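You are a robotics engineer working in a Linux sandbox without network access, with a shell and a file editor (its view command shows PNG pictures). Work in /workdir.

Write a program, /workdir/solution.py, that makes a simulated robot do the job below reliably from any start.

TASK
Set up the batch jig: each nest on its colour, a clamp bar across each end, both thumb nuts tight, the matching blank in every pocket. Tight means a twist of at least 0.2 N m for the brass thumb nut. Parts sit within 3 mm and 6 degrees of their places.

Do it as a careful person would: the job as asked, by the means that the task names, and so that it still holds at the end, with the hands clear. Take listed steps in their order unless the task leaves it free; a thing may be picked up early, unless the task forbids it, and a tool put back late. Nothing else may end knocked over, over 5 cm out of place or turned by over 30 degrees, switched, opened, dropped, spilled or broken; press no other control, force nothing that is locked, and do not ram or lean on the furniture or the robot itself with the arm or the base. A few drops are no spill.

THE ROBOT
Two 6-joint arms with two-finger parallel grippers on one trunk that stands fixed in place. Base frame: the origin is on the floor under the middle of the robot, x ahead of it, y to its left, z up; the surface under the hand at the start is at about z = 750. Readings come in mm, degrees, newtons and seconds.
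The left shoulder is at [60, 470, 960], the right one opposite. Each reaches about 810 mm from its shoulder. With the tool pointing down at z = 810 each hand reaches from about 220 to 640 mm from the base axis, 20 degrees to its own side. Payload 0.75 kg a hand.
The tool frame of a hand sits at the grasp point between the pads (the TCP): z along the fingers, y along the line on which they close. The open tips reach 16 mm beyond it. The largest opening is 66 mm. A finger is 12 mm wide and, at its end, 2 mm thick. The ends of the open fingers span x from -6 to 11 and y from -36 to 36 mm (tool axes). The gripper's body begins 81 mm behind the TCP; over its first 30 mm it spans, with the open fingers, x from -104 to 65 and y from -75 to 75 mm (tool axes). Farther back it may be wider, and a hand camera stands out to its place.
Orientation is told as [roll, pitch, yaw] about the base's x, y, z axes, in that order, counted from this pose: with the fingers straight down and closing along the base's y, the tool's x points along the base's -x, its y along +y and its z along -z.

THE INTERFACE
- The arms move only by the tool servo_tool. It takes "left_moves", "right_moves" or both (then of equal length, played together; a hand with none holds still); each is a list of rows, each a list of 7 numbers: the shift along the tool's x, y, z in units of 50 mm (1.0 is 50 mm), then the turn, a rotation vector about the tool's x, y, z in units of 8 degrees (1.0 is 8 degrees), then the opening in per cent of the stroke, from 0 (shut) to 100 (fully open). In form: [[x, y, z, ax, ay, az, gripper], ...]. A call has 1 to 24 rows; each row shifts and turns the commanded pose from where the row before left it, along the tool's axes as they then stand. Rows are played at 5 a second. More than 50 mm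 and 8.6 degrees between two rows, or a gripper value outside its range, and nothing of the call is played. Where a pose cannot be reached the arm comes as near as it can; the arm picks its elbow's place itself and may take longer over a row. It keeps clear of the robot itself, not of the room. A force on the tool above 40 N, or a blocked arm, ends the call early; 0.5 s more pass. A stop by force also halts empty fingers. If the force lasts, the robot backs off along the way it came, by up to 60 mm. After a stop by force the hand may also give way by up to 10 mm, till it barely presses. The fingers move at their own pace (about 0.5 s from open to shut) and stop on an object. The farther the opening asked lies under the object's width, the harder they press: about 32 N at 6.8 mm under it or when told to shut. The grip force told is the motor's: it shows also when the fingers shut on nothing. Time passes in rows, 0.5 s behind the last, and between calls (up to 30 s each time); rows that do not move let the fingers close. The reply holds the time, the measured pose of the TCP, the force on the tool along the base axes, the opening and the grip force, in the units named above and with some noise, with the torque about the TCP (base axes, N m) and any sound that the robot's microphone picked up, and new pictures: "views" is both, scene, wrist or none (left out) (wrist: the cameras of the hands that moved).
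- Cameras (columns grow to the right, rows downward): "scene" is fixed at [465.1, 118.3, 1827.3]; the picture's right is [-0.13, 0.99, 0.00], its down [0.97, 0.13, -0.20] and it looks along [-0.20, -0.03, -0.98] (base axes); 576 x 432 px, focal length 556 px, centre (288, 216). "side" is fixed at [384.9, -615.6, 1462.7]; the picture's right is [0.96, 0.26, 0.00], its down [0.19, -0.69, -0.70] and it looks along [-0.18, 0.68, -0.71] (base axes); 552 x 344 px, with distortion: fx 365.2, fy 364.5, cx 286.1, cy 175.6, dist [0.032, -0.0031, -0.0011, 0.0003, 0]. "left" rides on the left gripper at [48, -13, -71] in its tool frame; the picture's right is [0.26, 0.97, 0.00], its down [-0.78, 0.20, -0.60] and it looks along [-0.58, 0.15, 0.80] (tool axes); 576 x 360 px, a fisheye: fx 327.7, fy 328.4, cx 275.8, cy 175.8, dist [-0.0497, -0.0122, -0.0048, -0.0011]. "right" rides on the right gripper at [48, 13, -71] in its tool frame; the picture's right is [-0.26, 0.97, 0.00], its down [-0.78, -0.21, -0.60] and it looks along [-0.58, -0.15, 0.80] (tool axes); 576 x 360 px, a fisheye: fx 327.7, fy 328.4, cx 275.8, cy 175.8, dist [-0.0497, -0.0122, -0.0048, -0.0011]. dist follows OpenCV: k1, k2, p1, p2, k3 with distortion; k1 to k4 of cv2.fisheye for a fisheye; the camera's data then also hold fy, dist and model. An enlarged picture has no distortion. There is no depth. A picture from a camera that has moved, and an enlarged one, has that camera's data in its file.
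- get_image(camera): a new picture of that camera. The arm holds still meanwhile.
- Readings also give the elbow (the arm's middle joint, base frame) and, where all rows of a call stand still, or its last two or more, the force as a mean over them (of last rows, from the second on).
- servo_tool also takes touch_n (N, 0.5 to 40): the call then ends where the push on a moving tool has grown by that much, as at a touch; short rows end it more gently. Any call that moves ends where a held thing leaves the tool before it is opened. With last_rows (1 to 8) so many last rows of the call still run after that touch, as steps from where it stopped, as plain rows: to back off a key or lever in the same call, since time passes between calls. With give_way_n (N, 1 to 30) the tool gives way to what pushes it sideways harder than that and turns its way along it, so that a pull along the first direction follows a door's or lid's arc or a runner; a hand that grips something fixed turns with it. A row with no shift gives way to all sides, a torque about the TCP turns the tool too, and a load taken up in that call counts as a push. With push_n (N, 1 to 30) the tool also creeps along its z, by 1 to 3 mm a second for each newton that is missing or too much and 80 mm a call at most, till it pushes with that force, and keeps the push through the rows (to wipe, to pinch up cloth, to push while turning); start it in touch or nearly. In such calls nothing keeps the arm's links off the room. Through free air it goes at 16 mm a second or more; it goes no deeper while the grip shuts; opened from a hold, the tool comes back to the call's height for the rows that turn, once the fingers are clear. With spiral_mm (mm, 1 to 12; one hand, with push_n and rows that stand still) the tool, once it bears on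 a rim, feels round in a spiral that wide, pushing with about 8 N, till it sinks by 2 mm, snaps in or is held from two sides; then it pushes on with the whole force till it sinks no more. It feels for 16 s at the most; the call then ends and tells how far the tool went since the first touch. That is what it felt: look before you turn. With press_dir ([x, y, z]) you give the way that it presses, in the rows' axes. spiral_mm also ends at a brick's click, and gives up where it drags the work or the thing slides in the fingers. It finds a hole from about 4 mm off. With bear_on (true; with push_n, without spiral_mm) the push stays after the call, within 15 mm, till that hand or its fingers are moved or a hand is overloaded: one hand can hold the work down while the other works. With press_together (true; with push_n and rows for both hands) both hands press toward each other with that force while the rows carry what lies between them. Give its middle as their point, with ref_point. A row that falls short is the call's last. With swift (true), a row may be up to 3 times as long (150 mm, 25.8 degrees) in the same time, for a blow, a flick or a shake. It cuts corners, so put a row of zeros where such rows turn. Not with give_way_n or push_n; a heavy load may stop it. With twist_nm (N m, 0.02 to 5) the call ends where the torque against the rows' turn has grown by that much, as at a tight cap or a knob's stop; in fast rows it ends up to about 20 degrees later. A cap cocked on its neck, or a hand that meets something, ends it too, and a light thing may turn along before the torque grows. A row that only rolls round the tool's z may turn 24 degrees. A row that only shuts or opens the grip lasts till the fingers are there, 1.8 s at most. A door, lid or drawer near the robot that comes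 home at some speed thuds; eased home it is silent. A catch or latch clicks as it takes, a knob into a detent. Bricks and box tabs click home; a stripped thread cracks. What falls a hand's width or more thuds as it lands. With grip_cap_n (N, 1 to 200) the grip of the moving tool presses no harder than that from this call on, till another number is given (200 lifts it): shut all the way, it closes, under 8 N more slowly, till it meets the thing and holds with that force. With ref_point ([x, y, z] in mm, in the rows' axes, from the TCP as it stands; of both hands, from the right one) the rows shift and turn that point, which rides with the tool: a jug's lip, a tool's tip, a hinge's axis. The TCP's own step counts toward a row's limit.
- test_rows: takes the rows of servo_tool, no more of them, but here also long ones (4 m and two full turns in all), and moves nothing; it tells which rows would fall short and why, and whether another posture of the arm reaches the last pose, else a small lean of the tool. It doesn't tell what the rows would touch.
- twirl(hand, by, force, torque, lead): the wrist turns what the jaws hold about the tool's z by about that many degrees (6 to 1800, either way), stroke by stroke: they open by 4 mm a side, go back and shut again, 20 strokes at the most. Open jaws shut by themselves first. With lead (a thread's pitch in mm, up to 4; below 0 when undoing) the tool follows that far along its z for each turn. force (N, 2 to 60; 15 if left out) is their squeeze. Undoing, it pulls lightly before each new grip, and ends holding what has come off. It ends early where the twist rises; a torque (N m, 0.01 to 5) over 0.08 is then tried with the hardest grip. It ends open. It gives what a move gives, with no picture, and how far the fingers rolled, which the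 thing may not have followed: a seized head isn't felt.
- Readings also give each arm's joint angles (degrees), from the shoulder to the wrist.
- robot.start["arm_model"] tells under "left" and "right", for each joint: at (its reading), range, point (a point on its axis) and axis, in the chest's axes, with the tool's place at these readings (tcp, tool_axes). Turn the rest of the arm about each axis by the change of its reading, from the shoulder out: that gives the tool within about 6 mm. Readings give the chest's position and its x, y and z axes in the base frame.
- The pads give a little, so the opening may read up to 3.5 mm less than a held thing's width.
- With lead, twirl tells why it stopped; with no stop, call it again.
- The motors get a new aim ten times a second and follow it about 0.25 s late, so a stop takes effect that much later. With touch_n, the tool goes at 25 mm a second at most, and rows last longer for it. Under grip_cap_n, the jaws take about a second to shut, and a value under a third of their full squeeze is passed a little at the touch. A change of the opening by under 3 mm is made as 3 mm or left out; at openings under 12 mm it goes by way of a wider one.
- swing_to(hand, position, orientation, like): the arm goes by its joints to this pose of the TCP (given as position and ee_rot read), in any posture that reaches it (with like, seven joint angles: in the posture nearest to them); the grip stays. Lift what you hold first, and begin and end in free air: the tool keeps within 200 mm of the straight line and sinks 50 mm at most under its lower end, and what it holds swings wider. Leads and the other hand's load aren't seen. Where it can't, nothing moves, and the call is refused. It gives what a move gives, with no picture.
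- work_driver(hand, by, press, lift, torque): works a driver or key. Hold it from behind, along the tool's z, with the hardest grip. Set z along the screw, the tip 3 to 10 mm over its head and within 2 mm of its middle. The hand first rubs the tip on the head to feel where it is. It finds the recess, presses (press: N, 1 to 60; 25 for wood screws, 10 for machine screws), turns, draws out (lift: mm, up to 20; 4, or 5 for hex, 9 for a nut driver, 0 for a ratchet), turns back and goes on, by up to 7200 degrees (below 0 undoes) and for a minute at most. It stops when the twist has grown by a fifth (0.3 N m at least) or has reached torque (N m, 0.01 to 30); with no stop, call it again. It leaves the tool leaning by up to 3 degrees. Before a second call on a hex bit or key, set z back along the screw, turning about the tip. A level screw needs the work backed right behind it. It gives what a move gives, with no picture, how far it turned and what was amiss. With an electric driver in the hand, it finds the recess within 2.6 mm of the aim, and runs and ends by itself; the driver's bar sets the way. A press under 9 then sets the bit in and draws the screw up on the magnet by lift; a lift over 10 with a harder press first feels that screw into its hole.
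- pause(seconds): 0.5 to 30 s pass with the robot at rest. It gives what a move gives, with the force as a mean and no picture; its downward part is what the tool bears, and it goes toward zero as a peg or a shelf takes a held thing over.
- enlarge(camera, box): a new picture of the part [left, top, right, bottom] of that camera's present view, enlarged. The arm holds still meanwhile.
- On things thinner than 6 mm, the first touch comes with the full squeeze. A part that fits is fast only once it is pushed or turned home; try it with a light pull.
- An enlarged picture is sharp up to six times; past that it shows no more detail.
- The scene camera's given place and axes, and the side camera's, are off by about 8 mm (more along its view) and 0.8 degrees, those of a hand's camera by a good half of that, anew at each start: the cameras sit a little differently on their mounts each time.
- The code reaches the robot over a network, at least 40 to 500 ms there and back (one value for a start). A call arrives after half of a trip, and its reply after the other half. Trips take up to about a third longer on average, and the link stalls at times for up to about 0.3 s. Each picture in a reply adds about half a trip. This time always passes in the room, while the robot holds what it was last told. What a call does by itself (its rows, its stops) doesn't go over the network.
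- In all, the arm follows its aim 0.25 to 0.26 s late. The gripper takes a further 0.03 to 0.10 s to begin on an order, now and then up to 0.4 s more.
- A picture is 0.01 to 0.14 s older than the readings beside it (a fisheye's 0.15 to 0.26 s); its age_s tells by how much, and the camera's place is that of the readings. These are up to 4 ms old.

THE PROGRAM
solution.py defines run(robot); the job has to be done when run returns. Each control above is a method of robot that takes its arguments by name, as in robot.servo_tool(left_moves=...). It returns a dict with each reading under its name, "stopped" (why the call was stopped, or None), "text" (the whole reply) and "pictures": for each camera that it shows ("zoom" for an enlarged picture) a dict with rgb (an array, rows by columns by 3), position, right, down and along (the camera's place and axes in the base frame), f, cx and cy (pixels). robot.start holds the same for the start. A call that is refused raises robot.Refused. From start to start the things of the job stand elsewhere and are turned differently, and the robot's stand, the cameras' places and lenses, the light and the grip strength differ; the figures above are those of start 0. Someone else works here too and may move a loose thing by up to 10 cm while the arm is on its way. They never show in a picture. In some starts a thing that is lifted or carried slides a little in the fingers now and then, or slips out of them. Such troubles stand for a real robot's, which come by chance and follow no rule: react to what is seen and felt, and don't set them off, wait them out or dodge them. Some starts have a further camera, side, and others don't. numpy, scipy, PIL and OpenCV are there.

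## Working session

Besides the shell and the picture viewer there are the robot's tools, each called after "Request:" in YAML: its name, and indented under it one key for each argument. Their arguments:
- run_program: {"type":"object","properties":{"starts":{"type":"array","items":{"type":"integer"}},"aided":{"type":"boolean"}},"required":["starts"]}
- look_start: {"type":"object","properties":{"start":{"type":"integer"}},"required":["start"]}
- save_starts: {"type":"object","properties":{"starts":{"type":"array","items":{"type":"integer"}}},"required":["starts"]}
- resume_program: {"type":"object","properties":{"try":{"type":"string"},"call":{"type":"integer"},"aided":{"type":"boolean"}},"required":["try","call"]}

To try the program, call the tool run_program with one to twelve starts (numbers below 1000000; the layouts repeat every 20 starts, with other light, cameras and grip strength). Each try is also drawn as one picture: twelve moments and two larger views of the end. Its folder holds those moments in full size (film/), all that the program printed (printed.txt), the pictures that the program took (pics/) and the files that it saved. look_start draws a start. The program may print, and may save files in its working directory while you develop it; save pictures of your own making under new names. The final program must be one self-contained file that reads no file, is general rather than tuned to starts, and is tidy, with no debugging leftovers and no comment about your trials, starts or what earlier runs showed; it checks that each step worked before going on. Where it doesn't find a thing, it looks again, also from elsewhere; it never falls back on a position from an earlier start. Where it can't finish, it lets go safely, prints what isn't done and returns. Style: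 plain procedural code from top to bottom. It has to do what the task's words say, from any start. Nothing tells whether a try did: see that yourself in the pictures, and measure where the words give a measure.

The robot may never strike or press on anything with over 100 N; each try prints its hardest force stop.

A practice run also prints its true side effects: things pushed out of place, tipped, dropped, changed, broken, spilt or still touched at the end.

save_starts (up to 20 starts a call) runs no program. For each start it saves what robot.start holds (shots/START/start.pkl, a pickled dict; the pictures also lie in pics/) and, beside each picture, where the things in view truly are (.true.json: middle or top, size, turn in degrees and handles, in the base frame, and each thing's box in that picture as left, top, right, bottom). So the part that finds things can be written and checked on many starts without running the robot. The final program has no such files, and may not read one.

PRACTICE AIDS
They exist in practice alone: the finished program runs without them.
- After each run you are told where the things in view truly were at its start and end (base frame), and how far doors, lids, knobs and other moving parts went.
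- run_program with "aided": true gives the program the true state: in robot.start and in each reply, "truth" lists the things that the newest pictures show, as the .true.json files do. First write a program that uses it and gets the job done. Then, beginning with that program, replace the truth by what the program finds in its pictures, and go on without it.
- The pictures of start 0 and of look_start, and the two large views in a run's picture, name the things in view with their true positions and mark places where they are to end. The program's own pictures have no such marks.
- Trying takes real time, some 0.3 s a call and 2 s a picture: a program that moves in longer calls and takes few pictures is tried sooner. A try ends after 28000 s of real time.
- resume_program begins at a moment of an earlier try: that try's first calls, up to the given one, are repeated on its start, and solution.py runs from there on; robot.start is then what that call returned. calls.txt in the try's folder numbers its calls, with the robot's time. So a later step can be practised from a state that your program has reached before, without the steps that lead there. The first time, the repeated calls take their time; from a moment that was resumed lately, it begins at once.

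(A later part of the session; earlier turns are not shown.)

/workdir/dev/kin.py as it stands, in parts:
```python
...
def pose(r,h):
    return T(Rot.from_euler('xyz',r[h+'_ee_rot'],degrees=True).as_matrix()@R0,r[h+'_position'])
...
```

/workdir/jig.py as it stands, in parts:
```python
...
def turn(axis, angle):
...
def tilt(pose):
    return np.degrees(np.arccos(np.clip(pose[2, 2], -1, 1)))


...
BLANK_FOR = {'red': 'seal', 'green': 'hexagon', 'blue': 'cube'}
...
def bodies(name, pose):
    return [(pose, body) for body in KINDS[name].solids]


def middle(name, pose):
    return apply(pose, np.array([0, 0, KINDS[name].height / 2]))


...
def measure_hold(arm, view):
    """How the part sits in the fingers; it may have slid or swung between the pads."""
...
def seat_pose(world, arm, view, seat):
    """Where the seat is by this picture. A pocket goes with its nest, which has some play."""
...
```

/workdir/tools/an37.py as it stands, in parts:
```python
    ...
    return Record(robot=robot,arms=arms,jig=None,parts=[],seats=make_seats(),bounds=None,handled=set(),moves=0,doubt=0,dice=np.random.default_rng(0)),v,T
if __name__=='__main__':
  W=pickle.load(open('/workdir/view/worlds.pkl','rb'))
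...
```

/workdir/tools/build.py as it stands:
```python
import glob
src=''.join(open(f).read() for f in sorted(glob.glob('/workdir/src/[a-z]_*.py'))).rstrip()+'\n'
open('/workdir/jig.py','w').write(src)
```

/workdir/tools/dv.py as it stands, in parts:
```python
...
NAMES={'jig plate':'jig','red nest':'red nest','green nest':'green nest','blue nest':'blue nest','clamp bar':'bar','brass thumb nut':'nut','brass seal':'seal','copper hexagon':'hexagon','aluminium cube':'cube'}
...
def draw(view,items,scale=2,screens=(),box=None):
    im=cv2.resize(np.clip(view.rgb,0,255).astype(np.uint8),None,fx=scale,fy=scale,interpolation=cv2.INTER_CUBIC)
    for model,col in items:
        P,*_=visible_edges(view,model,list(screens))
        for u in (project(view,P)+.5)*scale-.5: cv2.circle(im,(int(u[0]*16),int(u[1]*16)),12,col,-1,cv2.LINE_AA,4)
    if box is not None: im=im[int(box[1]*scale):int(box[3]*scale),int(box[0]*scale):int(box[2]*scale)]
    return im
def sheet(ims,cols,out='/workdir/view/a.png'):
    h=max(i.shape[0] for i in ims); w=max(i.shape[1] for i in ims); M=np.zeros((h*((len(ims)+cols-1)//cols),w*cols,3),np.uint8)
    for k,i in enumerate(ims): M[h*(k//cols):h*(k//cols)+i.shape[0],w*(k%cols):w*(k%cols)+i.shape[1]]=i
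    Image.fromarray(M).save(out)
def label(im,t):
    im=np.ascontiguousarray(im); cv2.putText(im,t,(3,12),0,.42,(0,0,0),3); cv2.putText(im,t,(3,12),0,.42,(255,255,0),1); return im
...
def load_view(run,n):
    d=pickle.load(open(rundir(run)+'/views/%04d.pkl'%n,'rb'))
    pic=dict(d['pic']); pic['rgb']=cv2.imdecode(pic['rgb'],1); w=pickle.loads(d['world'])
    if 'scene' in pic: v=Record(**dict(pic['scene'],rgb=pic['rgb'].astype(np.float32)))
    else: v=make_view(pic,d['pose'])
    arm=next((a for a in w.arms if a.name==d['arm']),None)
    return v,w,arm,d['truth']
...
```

```bash
cd /workdir/tools; cat > an38.py <<'E'
# collect aim views of blanks: estimated vs true offset
from dv import *
import re
rows=[]
for run in sorted(glob.glob('/workdir/runs/029*')+glob.glob('/workdir/runs/030*')):
    L=open(run+'/log.txt').read().split('\n'); seat=None; k=0; cnt={}
    for l in L:
        m=re.search(r"plan -> (\w+) SEAT \[(.*?)\].*\('(\w+)', (-?\d+)",l)
        if m: seat=(m[1],np.array(m[2].split(),float),m[3],int(m[4])); k=0; cnt[m[1]]=cnt.get(m[1],0)+1
        m=re.match(r' *(\d+).*sideways -> ([\d.]+) \[(.*?)\]',l)
        if m and seat and seat[0] in BLANK_FOR.values():
            k+=1
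            if k<=6 and cnt[seat[0]]<=7: rows.append((run.split('/')[-1],int(m[1])-1,seat,k,np.array(m[3].split(),float)))
pickle.dump(rows,open('/workdir/view/aims.pkl','wb')); print(len(rows))
E
python an38.py; cat > an39.py <<'E'
from dv import *
rows=pickle.load(open('/workdir/view/aims.pkl','rb'))
def true_offset(t,name,sxy,near):
    T=[(NAMES[x['name']],x) for x in t if x['name'] in NAMES]
    jig=[x for n,x in T if n=='jig']; colour=[c for c in BLANK_FOR if BLANK_FOR[c]==name][0]
    nest=[x for n,x in T if n==colour+' nest']; bl=[x for n,x in T if n==name]
    if not(jig and nest and bl): return None
    R=turn('z',jig[0]['yaw'])[:2,:2]; p=np.array(nest[0]['centre'][:2])+R@[sxy[0],0]
    b=min(bl,key=lambda x:norm(x['centre'][:2]-p))
    if norm(b['centre'][:2]-p)>6: return None
    return np.r_[b['centre'][:2]-p,b['centre'][2]-776],b['tilt']
def evaluate(est,sel=lambda r:True,step=1):
    out=[]
    for r in [r for r in rows if sel(r)][::step]:
        run,n,(name,sxy,side,lean),k,_=r
        v,w,arm,t=load_view(run,n); tr=true_offset(t,name,sxy,None)
        if tr is None: continue
        seat=next(s for s in w.seats if s.name==name and norm(s.pose[:2,3]-sxy)<1)
        try: held,pocket=est(w,arm,v,seat,r)
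        except Trouble: continue
        d=middle(name,held)-middle(name,pocket)-tr[0]
        ray=held[:3,3]-v.pose[:3,3]; f=ray[:2]/norm(ray[:2])
        out.append((run,name,lean,d[:2]@f,d[:2]@[-f[1],f[0]],d[2],tilt(inv(pocket)@held)-tr[1],norm(ray[:2])/-ray[2]))
    return out
def report(out):
    for name in BLANK_FOR.values():
        A=np.array([o[3:7] for o in out if o[1]==name])
        if len(A): print(name,len(A),'mean',A.mean(0),'sd',A.std(0),'rms',np.sqrt((A**2).mean(0)),'p95 lateral %.2f'%np.percentile(norm(A[:,:2],axis=1),95))
def e0(w,arm,v,seat,r):
    measure_hold(arm,v); return v.pose@inv(arm.mount)@arm.hold,seat_pose(w,arm,v,seat)
if __name__=='__main__':
    out=evaluate(e0); report(out)
    for run in sorted({o[0] for o in out}):
        for name in BLANK_FOR.values():
            A=np.array([o[3:] for o in out if o[1]==name and o[0]==run])
            if len(A): print(run,name,len(A),A.mean(0),A.std(0)[:4])
E
time python an39.py
```

```text
339
seal 219 mean [ 0.55 -0.08 -0.75 -0.5 ] sd [0.85 0.44 0.94 1.85] rms [1.01 0.45 1.2  1.92] p95 lateral 1.68
hexagon 56 mean [ 0.74  0.05 -0.47 -0.44] sd [0.73 0.53 0.8  1.36] rms [1.04 0.53 0.92 1.43] p95 lateral 1.88
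cube 59 mean [ 0.7  -0.17 -1.05 -1.43] sd [1.47 0.57 2.32 3.82] rms [1.63 0.59 2.54 4.08] p95 lateral 3.80
029_start11 seal 24 [ 0.24 -0.11 -0.4  -0.41  0.42] [0.59 0.26 0.83 0.91]
029_start11 hexagon 10 [ 1.09 -0.22 -0.8  -0.65  1.02] [0.26 0.18 0.31 0.61]
029_start11 cube 14 [ 0.39 -0.09 -1.1  -0.87  0.52] [0.54 0.53 0.87 0.72]
029_start13 seal 39 [ 0.79 -0.14 -0.99 -0.64  0.5 ] [0.46 0.47 0.66 0.5 ]
029_start13 hexagon 9 [ 1.22 -0.03 -1.16 -0.53  0.87] [0.53 0.5  0.62 0.83]
029_start13 cube 8 [ 1.09  0.22 -2.02 -3.59  0.19] [0.64 0.46 1.71 2.47]
029_start15 seal 42 [ 0.65  0.13 -1.01 -0.6   0.51] [0.57 0.38 0.51 0.9 ]
029_start15 hexagon 7 [-0.64  0.32  0.95 -0.19  0.32] [0.41 0.22 0.39 0.54]
029_start15 cube 3 [-0.03 -0.   -0.16 -0.28  0.65] [0.07 0.11 0.85 1.39]
029_start17 seal 37 [ 0.22 -0.18 -0.36 -0.59  0.53] [0.41 0.38 0.51 0.39]
029_start17 hexagon 9 [ 0.72  0.41 -0.36 -0.68  0.88] [0.37 0.61 0.49 3.05]
029_start17 cube 10 [ 1.88 -0.53 -3.73 -4.08  0.29] [1.95 0.83 3.76 6.99]
029_start18 seal 36 [ 1.01 -0.27 -1.28  0.2   0.45] [1.39 0.39 1.51 3.99]
029_start18 hexagon 9 [ 0.72 -0.24 -0.22 -0.43  0.58] [0.79 0.63 0.72 0.55]
029_start18 cube 15 [ 0.2  -0.41  0.17 -0.46  0.51] [0.35 0.29 0.48 0.67]
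029_start19 seal 27 [ 0.3   0.15 -0.33 -0.66  0.45] [0.84 0.58 0.73 0.85]
029_start19 hexagon 12 [ 0.9   0.1  -0.79 -0.17  1.07] [0.35 0.46 0.38 0.5 ]
029_start19 cube 8 [-0.29  0.04  0.59 -0.78  0.4 ] [0.65 0.34 1.05 0.87]
029_start5 cube 1 [ 7.64  0.45  0.1  11.39  1.99] [0. 0. 0. 0.]
030_start13 seal 4 [ 0.81  0.   -0.99 -0.17  0.63] [0.76 0.17 0.75 0.53]
030_start18 seal 10 [ 0.02 -0.24 -0.04 -1.72  0.33] [0.87 0.34 0.77 2.26]
real	1m43.330s
user	1m42.936s
sys	0m0.205s
```

```bash
cd /workdir/tools; cat > an40.py <<'E'
# cache: plain-view results + zoom view for each aim
from an39 import *
data=[]
for r in rows:
    run,n,(name,sxy,side,lean),k,_=r
    v,w,arm,t=load_view(run,n); tr=true_offset(t,name,sxy,None)
    if tr is None or (name=='seal' and k>3): continue
    seat=next(s for s in w.seats if s.name==name and norm(s.pose[:2,3]-sxy)<1); h0=arm.hold
    try: sh=measure_hold(arm,v); pocket=seat_pose(w,arm,v,seat)
    except Trouble: continue
    data.append(Record(run=run,n=n,name=name,k=k,lean=lean,tool=v.pose@inv(arm.mount),cam=v.pose,hold=arm.hold,h0=h0,pocket=pocket,true=tr[0],tilt=tr[1],gap=arm.gap,share=sh))
pickle.dump(data,open('/workdir/view/aimdata.pkl','wb')); print(len(data))
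E
python an40.py; cat > an41.py <<'E'
from dv import *
data=pickle.load(open('/workdir/view/aimdata.pkl','rb'))
def err(d,held):
    e=middle(d.name,held)-middle(d.name,d.pocket)-d.true; ray=held[:3,3]-d.cam[:3,3]; f=ray[:2]/norm(ray[:2])
    return np.r_[e[:2]@f,e[:2]@[-f[1],f[0]],e[2],tilt(inv(d.pocket)@held)-d.tilt]
if __name__=='__main__':
    ims=[]
    bad=[d for d in data if abs(err(d,d.tool@d.hold)[2]+.8)>2 or abs(err(d,d.tool@d.hold)[3])>3.5]
    for d in bad: print(d.run,d.n,d.name,d.k,err(d,d.tool@d.hold),'true tilt',d.tilt,'share %.2f'%d.share,d.gap)
    seen=set()
    for d in bad:
        if (d.run,d.n//60) in seen: continue
        seen.add((d.run,d.n//60)); v,*_=load_view(d.run,d.n+1)
        im=draw(v,[(bodies(d.name,d.tool@d.hold),(255,0,0))],1); ims.append(label(cv2.resize(im,None,fx=.7,fy=.7),'%s %d'%(d.run,d.n)))
    sheet(ims[:8],4)
E
python an41.py
```

```text
235
029_start11 596 cube 4 [ 0.46  0.72 -3.15 -1.53] true tilt 6 share 0.83 22.7
029_start13 558 cube 1 [ 0.57 -0.06 -2.52 -4.13] true tilt 5 share 0.93 22.8
029_start13 565 cube 2 [ 1.8   0.31 -1.03 -5.22] true tilt 6 share 0.93 22.8
029_start13 570 cube 3 [ 1.36  0.63 -4.1  -4.6 ] true tilt 6 share 0.92 22.8
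029_start13 579 cube 4 [ 1.99  0.85 -2.84 -7.85] true tilt 8 share 0.94 22.8
029_start13 586 cube 5 [ 1.15  0.21 -3.74 -3.96] true tilt 7 share 0.76 22.8
029_start13 600 cube 6 [ 1.34  0.67 -3.01 -3.  ] true tilt 7 share 0.78 22.8
029_start15 580 hexagon 1 [-1.16  0.37  1.61 -0.8 ] true tilt 2 share 0.75 24.4
029_start15 1436 hexagon 3 [-0.96  0.04  1.22  0.49] true tilt 0 share 0.87 24.4
029_start17 633 cube 1 [ 3.74 -1.22 -4.45 11.68] true tilt 1 share 0.74 23.0
029_start17 640 cube 2 [ 1.95 -2.07 -5.8  -8.08] true tilt 11 share 0.74 23.0
029_start17 645 cube 3 [ 3.51 -1.42 -8.32 -7.68] true tilt 12 share 0.75 23.0
029_start17 652 cube 4 [  3.    -1.12  -7.39 -10.84] true tilt 13 share 0.75 23.0
029_start17 664 cube 5 [  3.64   0.27  -6.65 -11.87] true tilt 12 share 0.76 23.0
029_start17 669 cube 6 [  4.44   0.02  -7.44 -11.5 ] true tilt 12 share 0.74 23.0
029_start17 1022 hexagon 2 [ 0.84  1.68 -0.63 -9.05] true tilt 10 share 0.77 24.4
029_start17 2074 cube 3 [-0.27  0.11  1.5  -0.7 ] true tilt 1 share 0.76 23.0
029_start18 1415 seal 3 [ 5.4  -0.38 -5.07 15.51] true tilt 2 share 0.73 26.4
029_start19 678 cube 2 [-0.95 -0.22  1.73 -0.52] true tilt 1 share 0.77 23.0
029_start19 696 cube 4 [-0.67 -0.18  1.76 -0.73] true tilt 1 share 0.76 23.0
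029_start5 1268 cube 1 [ 7.64  0.45  0.1  11.39] true tilt 1 share 0.66 22.8
030_start18 363 seal 2 [-0.31 -0.37  0.16 -4.81] true tilt 6 share 0.79 26.4
030_start18 370 seal 3 [-0.82 -0.67  0.46 -3.71] true tilt 5 share 0.79 26.4
```

View /workdir/view/a.png

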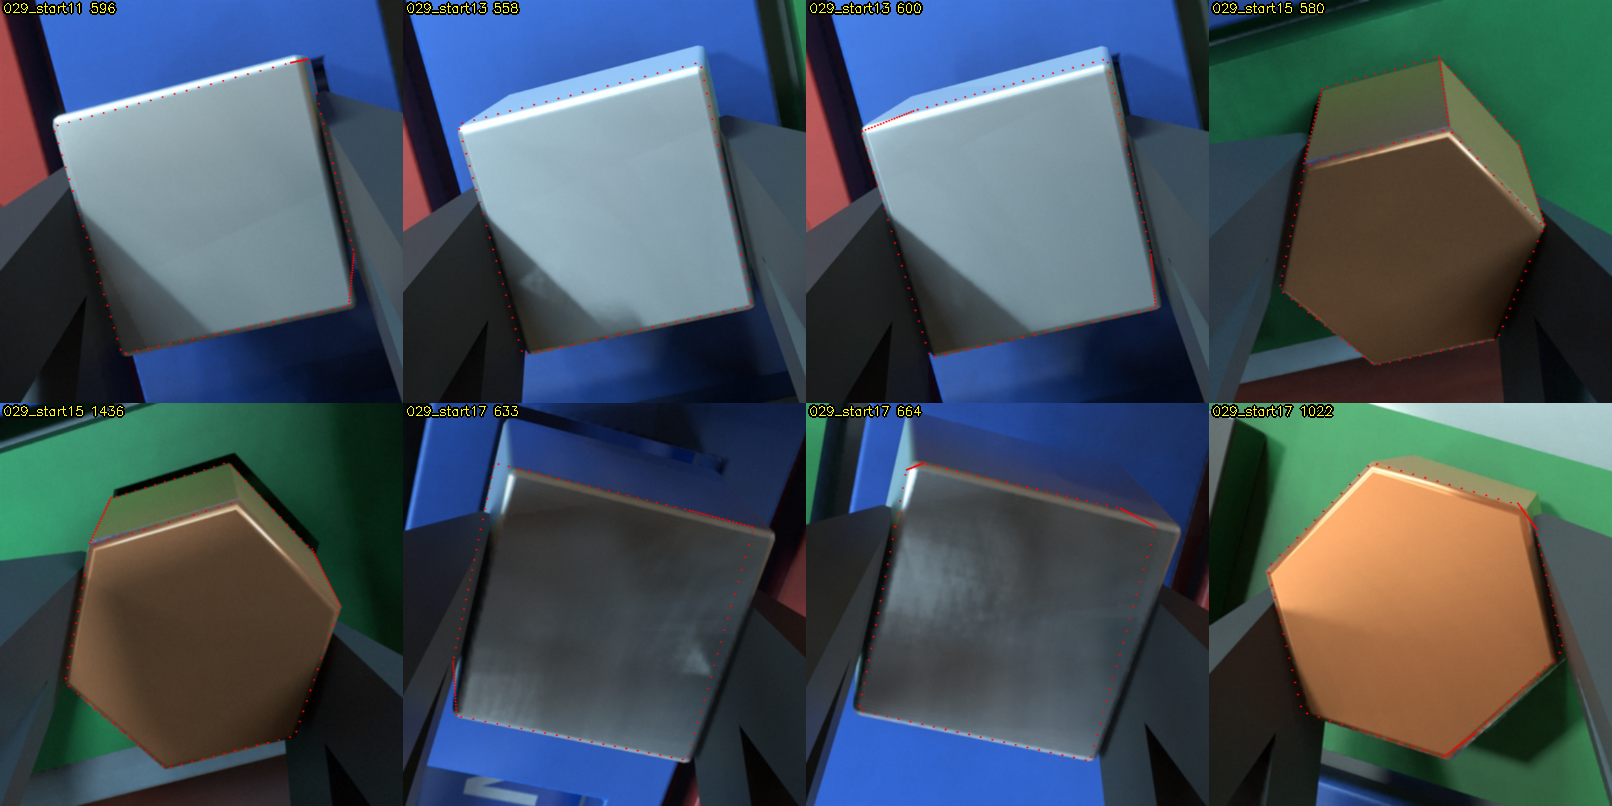

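```bash
cd /workdir/runs; python - <<'E'
import glob,re,numpy as np
np.set_printoptions(precision=2,suppress=True,linewidth=200)
A={}
for run in sorted(glob.glob('02[569]*')+glob.glob('030*')):
    first=False
    for l in open(run+'/log.txt'):
        m=re.search(r' pick (\w+( nest)?) \[',l)
        if m: name=m[1]; first=True; key=l[l.find('t0.')+5:][:24]
        m=re.match(r' *(\d+).*measure_hold -> change \[(.*?)\] share ([\d.]+) gap ([\d.]+).*tilt (\d+)',l)
        if m and first:
            first=False; c=np.array(m[2].split(),float); A.setdefault(name.split()[-1],[]).append(np.r_[c,float(m[3]),int(m[5])])
            if int(m[5])>3 or abs(c[2])>2.5 or abs(c[4])>3.5 or abs(c[0])>3: print(run,m[1],name,key.strip(),c,m[3],m[4],'true tilt',m[5])
for n,a in A.items():
    a=np.array(a); print(n,len(a),'median',np.median(a,0),'mad',1.48*np.median(abs(a-np.median(a,0)),0))
E
grep -h "left the tool" 02[569]*/log.txt 030*/log.txt | grep -c STOPPED; grep -l "left the tool" 02[569]*/log.txt
```

```text
6
026_start0/log.txt
026_start10/log.txt
026_start6/log.txt
029_start11/log.txtTraceback (most recent call last):
  File "<stdin>", line 6, in <module>
FileNotFoundError: [Errno 2] No such file or directory: '025_start11/log.txt'
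```

```bash
cd /workdir/runs; python - <<'E'
import glob,re,numpy as np
np.set_printoptions(precision=2,suppress=True,linewidth=200)
A={}
for run in sorted(glob.glob('02[69]*')+glob.glob('030*')):
    first=False
    for l in open(run+'/log.txt'):
        m=re.search(r' pick (\w+( nest)?) \[',l)
        if m: name=m[1]; first=True; key=l[l.find(' t',l.find(']'))+5:][:24]
        m=re.match(r' *(\d+).*measure_hold -> change \[(.*?)\] share ([\d.]+) gap ([\d.]+).*tilt (\d+)',l)
        if m and first:
            first=False; c=np.array(m[2].split(),float); A.setdefault(name.split()[-1],[]).append(np.r_[c,float(m[3]),int(m[5])])
            if int(m[5])>3 or abs(c[2])>2.5 or abs(c[4])>3.5 or abs(c[0])>3: print(run,m[1],name,key.strip(),c,m[3],m[4],'true tilt',m[5])
for n,a in A.items():
    a=np.array(a); print(n,len(a),'median',np.median(a,0),'mad',1.48*np.median(abs(a-np.median(a,0)),0))
E
```

```text
026_start10 521 nut right lean 0 off -3 q [ [ 0.09  0.03 -0.29 -0.53 -1.26 -0.12] 0.76 25.0 true tilt 62
026_start6 375 bar left lean -8 off 22 q [ [ 0.94  0.6  -2.39  1.47 -5.63 -0.49] 0.80 17.5 true tilt 4
029_start11 1531 seal ('left', 0, 0) q [55. 5 [ 0.18  0.01 -2.79 -0.29 -0.55 -0.14] 0.86 26.2 true tilt 1
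029_start19 1315 seal ('right', -8, 0) q [ -5 [-0.64  0.12 -3.9   1.13  2.84 -0.06] 0.81 26.4 true tilt 1
nest 50 median [-0.08  0.04  0.24 -0.17 -0.03 -0.02  0.84  0.5 ] mad [0.21 0.07 0.42 0.33 0.27 0.21 0.04 0.74]
bar 46 median [-0.26 -0.02  0.29  0.13  0.2  -0.08  0.81  1.  ] mad [0.45 0.21 0.62 0.6  0.48 0.38 0.05 1.48]
nut 24 median [-0.02  0.01 -0.28  0.1   0.25  0.    0.76  0.  ] mad [0.64 0.17 0.5  0.38 0.66 0.13 0.05 0.  ]
hexagon 17 median [ 0.29  0.04 -0.36  0.13  0.5   0.01  0.76  1.  ] mad [0.71 0.25 0.89 0.49 0.98 0.71 0.04 0.  ]
cube 17 median [-0.06 -0.07  0.09 -0.06  0.49  0.39  0.86  1.  ] mad [0.58 0.22 0.62 0.7  0.96 0.46 0.04 0.  ]
seal 70 median [ 0.3   0.15 -0.37  0.15 -0.16 -0.03  0.8   1.  ] mad [0.39 0.24 0.98 0.55 0.8  0.35 0.05 0.  ]
```

```bash
cd /workdir/runs; python - <<'E'
import glob,re,numpy as np,pickle,collections
st=collections.Counter(); rows=[]
for run in sorted(glob.glob('029*')):
    L=open(run+'/log.txt').read().split('\n'); name=None; cur=None
    calls={c[0]:c for c in pickle.load(open(run+'/calls.pkl','rb'))}
    for i,l in enumerate(L):
        m=re.search(r"plan -> (\w+)( nest)? (SEAT|STAGE).*\('(\w+)', (-?\d+)",l)
        if m:
            if cur and cur[0] in('cube','hexagon'): print(*cur)
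            name=m[1]; cur=[name,run[9:],l[:4],'lean',m[5],':'] if m[3]=='SEAT' else None; ins=False
        if ' insert  ' in l: ins=True
        if not cur or not ins: continue
        m=re.search(r'sideways -> ([\d.]+)',l)
        if m: cur.append('a%s'%m[1][:3])
        m=re.search(r'lower -> short (-?[\d.]+)',l)
        if m: cur.append('L%.1f'%float(m[1]))
        if 'feel_for_pocket ->' in l:
            t=calls[int(l[:4])][3]; cur.append('SPIRAL(%s)'%(t['stopped'] or t['text'])[30:50]); st[name,(t['stopped'] or '')[30:75]]+=1
        if 'insert -> done' in l: cur.append('OK'); ins=False
        if 'TROUBLE' in l: cur.append(l[l.find(':'):]); ins=False
print(st)
E
```

```text
hexagon 11  489 lean 23 : a0.8 a0.7 a2.7 a1.0 a0.8 L1.5 L1.4 OK
cube 11  554 lean -23 : a0.9 a0.9 a1.1 a1.3 a0.9 L0.3 L3.5 a0.9 a1.6 a3.2 a0.8 a3.0 L-2.1 L4.5 a0.2 L-0.3 L2.6 OK
hexagon 11  685 lean 23 : a1.6 a0.7 a0.3 L-0.8 L2.0 OK
hexagon 11  751 lean 16 : a0.6 a0.4 L1.3 L0.8 OK
cube 11 1390 lean 16 : a1.1 a0.9 a1.0 a0.7 a0.5 L-0.8 L1.2 OK
cube 11 1473 lean 8 : a0.7 a0.8 a0.5 L1.6 L1.1 OK
hexagon 13  496 lean -8 : a0.4 L-0.3 L0.5 OK
cube 13  531 lean -16 : a0.8 a1.9 a0.9 a1.0 a0.7 L1.2 L6.8 a0.9 a1.5 a0.5 L1.6 L8.6 SPIRAL( it sank and bears a) L-4.6 L1.1 OK
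hexagon 13 1370 lean 23 : a0.5 a0.9 a1.2 a0.8 a1.0 L0.5 L0.6 OK
cube 13 1458 lean -8 : a0.8 a0.4 L0.0 L1.7 OK
hexagon 13 2302 lean 8 : a0.6 a0.5 a0.4 L-0.4 L1.4 OK
cube 15  526 lean 0 : a0.2 L-0.6 L0.9 OK
hexagon 15  555 lean 0 : a3.2 a0.5 L0.3 L2.7 : the hexagon does not sit in its place
cube 15 1332 lean 16 : a0.6 a0.1 L-0.7 L1.6 OK
hexagon 15 1394 lean -8 : a0.9 a1.2 a1.1 a1.1 a0.5 L0.0 L2.4 OK
cube 17  612 lean -8 : a6.9 a1.7 a2.4 a0.4 L-2.6 L4.4 a0.7 a1.3 a0.5 L-0.0 L4.7 a2.4 a1.9 a0.2 L-2.1 L5.0 a3.8 a1.7 a1.4 a0.6 L0.7 L7.9 a2.4 a1.8 a1.3 a1.9 a2.7 L-2.4 L1.2 : the cube does not sit in its place
hexagon 17  805 lean 23 : a1.7 a0.6 a0.9 a1.0 a1.1 L1.9 L9.2 SPIRAL( it sank and bears a) L-3.4 L1.1 OK
cube 17  870 lean 0 : a0.2 L2.7 SPIRAL(178.4, 539.3, 1063.1) L-5.5 L2.0 OK
hexagon 17  993 lean -23 : a2.9 a0.5 L1.7 L9.1 SPIRAL( it sank and bears a) L-5.1 L2.5 : the hexagon does not sit in its place
hexagon 17 1992 lean 23 : a1.3 a0.3 L2.3 SPIRAL( it sank and bears a) L-7.1 L0.4 OK
cube 17 2034 lean -8 : a2.2 a0.9 a0.3 L-0.7 L2.9 OK
cube 18  468 lean 0 : a0.8 a0.4 L-0.6 L3.9 a0.6 a0.6 a0.0 L0.1 L3.4 OK
hexagon 18  541 lean 16 : a0.6 a0.7 a0.6 a0.6 L-1.3 L0.7 OK
cube 18 1043 lean 0 : a1.5 a1.1 a1.0 a0.8 a0.1 L1.1 L1.8 OK
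hexagon 18 1121 lean 0 : a0.6 a1.2 a0.5 L-0.3 L2.4 OK
hexagon 18 1738 lean 8 : a0.7 a0.4 L0.1 L2.0 OK
cube 18 1808 lean 16 : a0.9 a0.6 a0.8 a0.8 a0.8 L-0.6 L2.1 OK
hexagon 19  477 lean 35 : a1.7 a0.9 a1.5 a0.4 L2.0 L2.3 OK
hexagon 19  534 lean 23 : a1.2 a0.5 a1.3 a0.7 a1.7 L2.1 SPIRAL(78.4, 539.2, 1062.9]) L-6.4 L0.3 OK
hexagon 19  598 lean 23 : a1.1 a1.4 a0.4 L1.3 L0.8 OK
cube 19  643 lean -8 : a0.9 a0.5 a1.7 a0.9 a1.0 L0.6 L2.7 OK
cube 19  711 lean -16 : a0.2 L-2.1 L0.2 OK
cube 19  979 lean 8 : a1.1 a0.2 L-2.1 L1.1 OK
Counter({('seal', 'it sank and bears again, or is held from two '): 53, ('seal', ''): 48, ('seal', ' it sank and bears again, or is held from two'): 30, ('hexagon', ' it sank and bears again, or is held from two'): 3, ('cube', ''): 2, ('cube', ' it sank and bears again, or is held from two'): 1, ('hexagon', ''): 1})
```

```bash
cd /workdir; ls; wc -l src/*.py; cat src/a_head.py src/b_shapes.py
```

```text
__pycache__
dev
dev_solution.py
jig.py
pics
resume.txt
runs
shots
solution.py
src
start0
tools
view
   72 src/a_head.py
  160 src/b_shapes.py
  216 src/c_vision.py
  248 src/d_arms.py
  114 src/e_calibrate.py
  178 src/f_survey.py
  148 src/g_plan.py
  110 src/h_handle.py
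  179 src/i_seat.py
   92 src/j_job.py
 1517 total
"""Set up the batch jig: nests, clamp bars, thumb nuts, blanks.

The fixed camera finds the things. Each arm is calibrated on the jig with its hand camera, and
every grip and every insertion is aimed by fitting edge models of the parts to hand pictures.
Lengths are in mm, angles in degrees; poses are 4 x 4 matrices in a frame whose table is level.
"""
import itertools
from types import SimpleNamespace as Record

import cv2
import numpy as np
from numpy.linalg import inv, norm
from scipy.optimize import least_squares
from scipy.spatial import ConvexHull
from scipy.spatial.transform import Rotation


class Trouble(Exception):
    """A step did not go as it should; the table has to be looked over again."""


# ---------------------------------------------------------------- poses

def frame(axes, origin=(0, 0, 0)):
    pose = np.eye(4)
    pose[:3, :3], pose[:3, 3] = axes, origin
    return pose


def shift(x=0, y=0, z=0):
    return frame(np.eye(3), (x, y, z))


def turn(axis, angle):
    i, j = {'x': (1, 2), 'y': (2, 0), 'z': (0, 1)}[axis]
    pose = np.eye(4)
    pose[i, i] = pose[j, j] = np.cos(np.radians(angle))
    pose[j, i] = np.sin(np.radians(angle))
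    pose[i, j] = -pose[j, i]
    return pose


def from_six(six):
    """The pose of a shift and a rotation vector."""
    return frame(Rotation.from_rotvec(six[3:], degrees=True).as_matrix(), six[:3])


def to_six(pose):
    return np.r_[pose[:3, 3], Rotation.from_matrix(pose[:3, :3]).as_rotvec(degrees=True)]


def apply(pose, points):
    return points @ pose[:3, :3].T + pose[:3, 3]


def heading(pose):
    return np.degrees(np.arctan2(pose[1, 0], pose[0, 0]))


def tilt(pose):
    return np.degrees(np.arccos(np.clip(pose[2, 2], -1, 1)))


def level(pose, z):
    """The same place and heading, lying flat at height z."""
    return shift(*pose[:2, 3], z) @ turn('z', heading(pose))


def apart(a, b):
    return norm(a[:2, 3] - b[:2, 3])


# ---------------------------------------------------------------- shapes

def polygon(corners, across):
    a = 2 * np.pi * np.arange(corners) / corners
    return across / 2 * np.c_[np.cos(a), np.sin(a)]


def circle(diameter):
    return polygon(40 if diameter > 15 else 16, diameter)


def hexagon(across_flats):
    return polygon(6, across_flats / np.cos(np.pi / 6))


def rectangle(length, width):
    return np.array([[1, -1], [1, 1], [-1, 1], [-1, -1]]) * [length / 2, width / 2]


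def layer(outline, z):
    return np.c_[outline, np.full(len(outline), z)]


def edge_samples(a, b, face1, face2, step):
    """Rows of point, direction and the two face normals along the edge from a to b."""
    count = int(np.ceil(norm(b - a) / step))
    points = a + np.outer((np.arange(count) + 0.5) / count, b - a)
    return np.hstack([points, np.tile(np.r_[(b - a) / norm(b - a), face1, face2], (count, 1))])


def solid(corners, step=2.0, marks=(), fillet=0.5):
    """A convex body; marks are the outlines of holes and prints on its top."""
    hull = ConvexHull(corners)
    normals, edges = hull.equations[:, :3], []
    for f, k in itertools.product(range(len(normals)), range(3)):
        g = hull.neighbors[f, k]
        if g > f and normals[f] @ normals[g] < 0.999:
            a, b = corners[np.delete(hull.simplices[f], k)]
            inset = 0.29 * fillet * (normals[f] + normals[g]) * (normals[f] @ normals[g] < 0.3)
            edges.append(edge_samples(a - inset, b - inset, normals[f], normals[g], step))
    up = np.array([0, 0, 1.0])
    for outline in marks:
        ring = layer(outline, corners[:, 2].max())
        edges += [edge_samples(a, b, up, 0 * up, step) for a, b in zip(ring, np.roll(ring, -1, 0))]
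    return Record(corners=corners, planes=np.unique(hull.equations.round(4), axis=0),
                  edges=np.vstack(edges))


def prism(outline, low, high, **more):
    return solid(np.vstack([layer(outline, low), layer(outline, high)]), **more)


def patches(colour, xs, ys, z):
    return colour, layer(np.array(list(itertools.product(xs, ys)), float), z)


def kind(solids, paint, symmetry, height, width=0, pinch=0, offsets=(0,), fallen=()):
    """symmetry: the turn that leaves it the same; width: across the grip; pinch: the height
    of the finger tips over its foot; offsets: where along its length it may be taken;
    fallen: the other ways in which it can lie."""
    return Record(solids=solids, paint=paint, symmetry=symmetry, height=height, width=width,
                  pinch=pinch, offsets=offsets, rests=[np.eye(4), *fallen])


def on_side(width, middle):
    return shift(z=width / 2) @ turn('y', 90) @ shift(z=-middle)


def nest_kind(colour, pocket):
    marks = [pocket + [x, 0] for x in POCKETS] + [circle(9) + [x, 0] for x in (-PIN, PIN)]
    return kind([prism(rectangle(196, 41), 0, 10, marks=marks)],
                [patches(colour, (-70, -23.5, 23.5, 70), (-14, -7, 0, 7, 14), 10)],
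                180, 10, 41, 1.5, (0, -24, -45, -70))


def blank_kind(colour, outline, symmetry, width, fallen=()):
    spots = np.linspace(-6, 6, 5)
    return kind([prism(outline, 0, 24, step=1.2)], [patches(colour, spots, spots, 24)],
                symmetry, 24, width, 12, fallen=fallen)


def jig_kind():
    half = np.array([[110.5, -8.6], [110.5, 8.6], [68, 8.6], [68, 11.8], [-68, 11.8], [-68, 8.6]])
    stripes = [np.vstack([half, -half]) + [0, y] for y in ROWS.values()]
    solids = [prism(rectangle(226, 156), 0, PLATE, marks=stripes, step=3)]
    for x, y in itertools.product((-PIN, PIN), ROWS.values()):
        top, tip = (39, 4.6) if y else (STUD, 6.4)
        rings = [layer(polygon(12, d) + [x, y], z) for d, z in ((8, PLATE), (8, top - 3), (tip, top))]
        solids.append(solid(np.vstack(rings), step=6))
    paint = [patches(colour, (-104, -97, -72, 72, 97, 104), (y - 4, y + 4), PLATE)
             for colour, y in ROWS.items()]
    return kind(solids, paint, 360, PLATE)


def nut_kind():
    head = [layer(circle(d), z) for d, z in ((26.3, 9), (26.3, 19.5), (24.1, 21))]
    solids = [solid(np.vstack(head), 1.2, [circle(8.85)], fillet=0), prism(circle(16), 0, 9)]
    return kind(solids, [('brass', layer(circle(14), 21))], 0, 21, 26, 10,
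                fallen=[on_side(26, 15), shift(z=21) @ turn('y', 180)])


TABLE = 750.0
PLATE, STUD = 14.0, 42.0                    # heights over the table
PIN, POCKETS = 84.0, (-47.0, 0.0, 47.0)     # places along a nest
ROWS = {'red': -45.0, 'green': 45.0, 'blue': 0.0}
BLANK_FOR = {'red': 'seal', 'green': 'hexagon', 'blue': 'cube'}
KINDS = {
    'jig': jig_kind(),
    'red nest': nest_kind('red', circle(28)),
    'green nest': nest_kind('green', hexagon(25.6)),
    'blue nest': nest_kind('blue', rectangle(25, 25)),
    'bar': kind([prism(rectangle(118, 18), 0, 10,
                       marks=[circle(9.4) + [y, 0] for y in ROWS.values()])],
                [patches('black', (-33, -22, -12, 12, 22, 33), (-4, 0, 4), 10)],
                180, 10, 18, 1.5, (0, -22, -40)),
    'nut': nut_kind(),
    'seal': blank_kind('brass', circle(27), 0, 27, [on_side(27, 12)]),
    'hexagon': blank_kind('copper', hexagon(24.6), 60, 24.6, [on_side(24.6, 12) @ turn('z', 30)]),
    'cube': blank_kind('steel', rectangle(24, 24), 90, 24),
}


def bodies(name, pose):
    return [(pose, body) for body in KINDS[name].solids]


def middle(name, pose):
    return apply(pose, np.array([0, 0, KINDS[name].height / 2]))


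def finger_solids():
    """The wedge and the knuckle of the finger on the +y side, at an opening of zero."""
    wedge = np.array([[-1.6, 0, 16], [8.4, 0, 16], [-1.6, 1.6, 16], [8.4, 1.6, 16],
                      [-17.1, 4.05, -30], [17.2, 5, -30], [-17.1, 21, -30], [17.8, 21, -30]])
    profile = [(-18, -30), (18, -30), (28, -42), (32, -52), (30, -75), (-28, -75)]
    knuckle = np.array([[x, y, z] for x, z in profile for y in (4.5, 21 - (z + 30) / 3)], float)
    return [solid(wedge, 1.5, fillet=0), solid(knuckle, 5, fillet=0)]


FINGER = finger_solids()
PAD = 3.2       # the middle of the finger tips along the tool's x
HOUSING = np.vstack([solid(np.array(list(itertools.product(*box)), float), 8).edges[:, :3] for box in (
    ((-28, 28), (-76, 76), (-99, -79)), ((40, 66), (-23, 23), (-100, -72)),
    ((-110, -68), (-21, 21), (-138, -97)), ((-36, 36), (-36, 36), (-230, -99)))])


def fingers(tool, gap):
    return [(tool @ np.diag([1, side, 1, 1]) @ shift(y=gap / 2), body)
            for side in (1, -1) for body in FINGER]


def outline_points(model):
    return np.vstack([apply(pose, np.vstack([body.corners, body.edges[::2, :3]]))
                      for pose, body in model])


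def hand_points(gap):
    return np.vstack([outline_points(fingers(np.eye(4), gap)), HOUSING])
```

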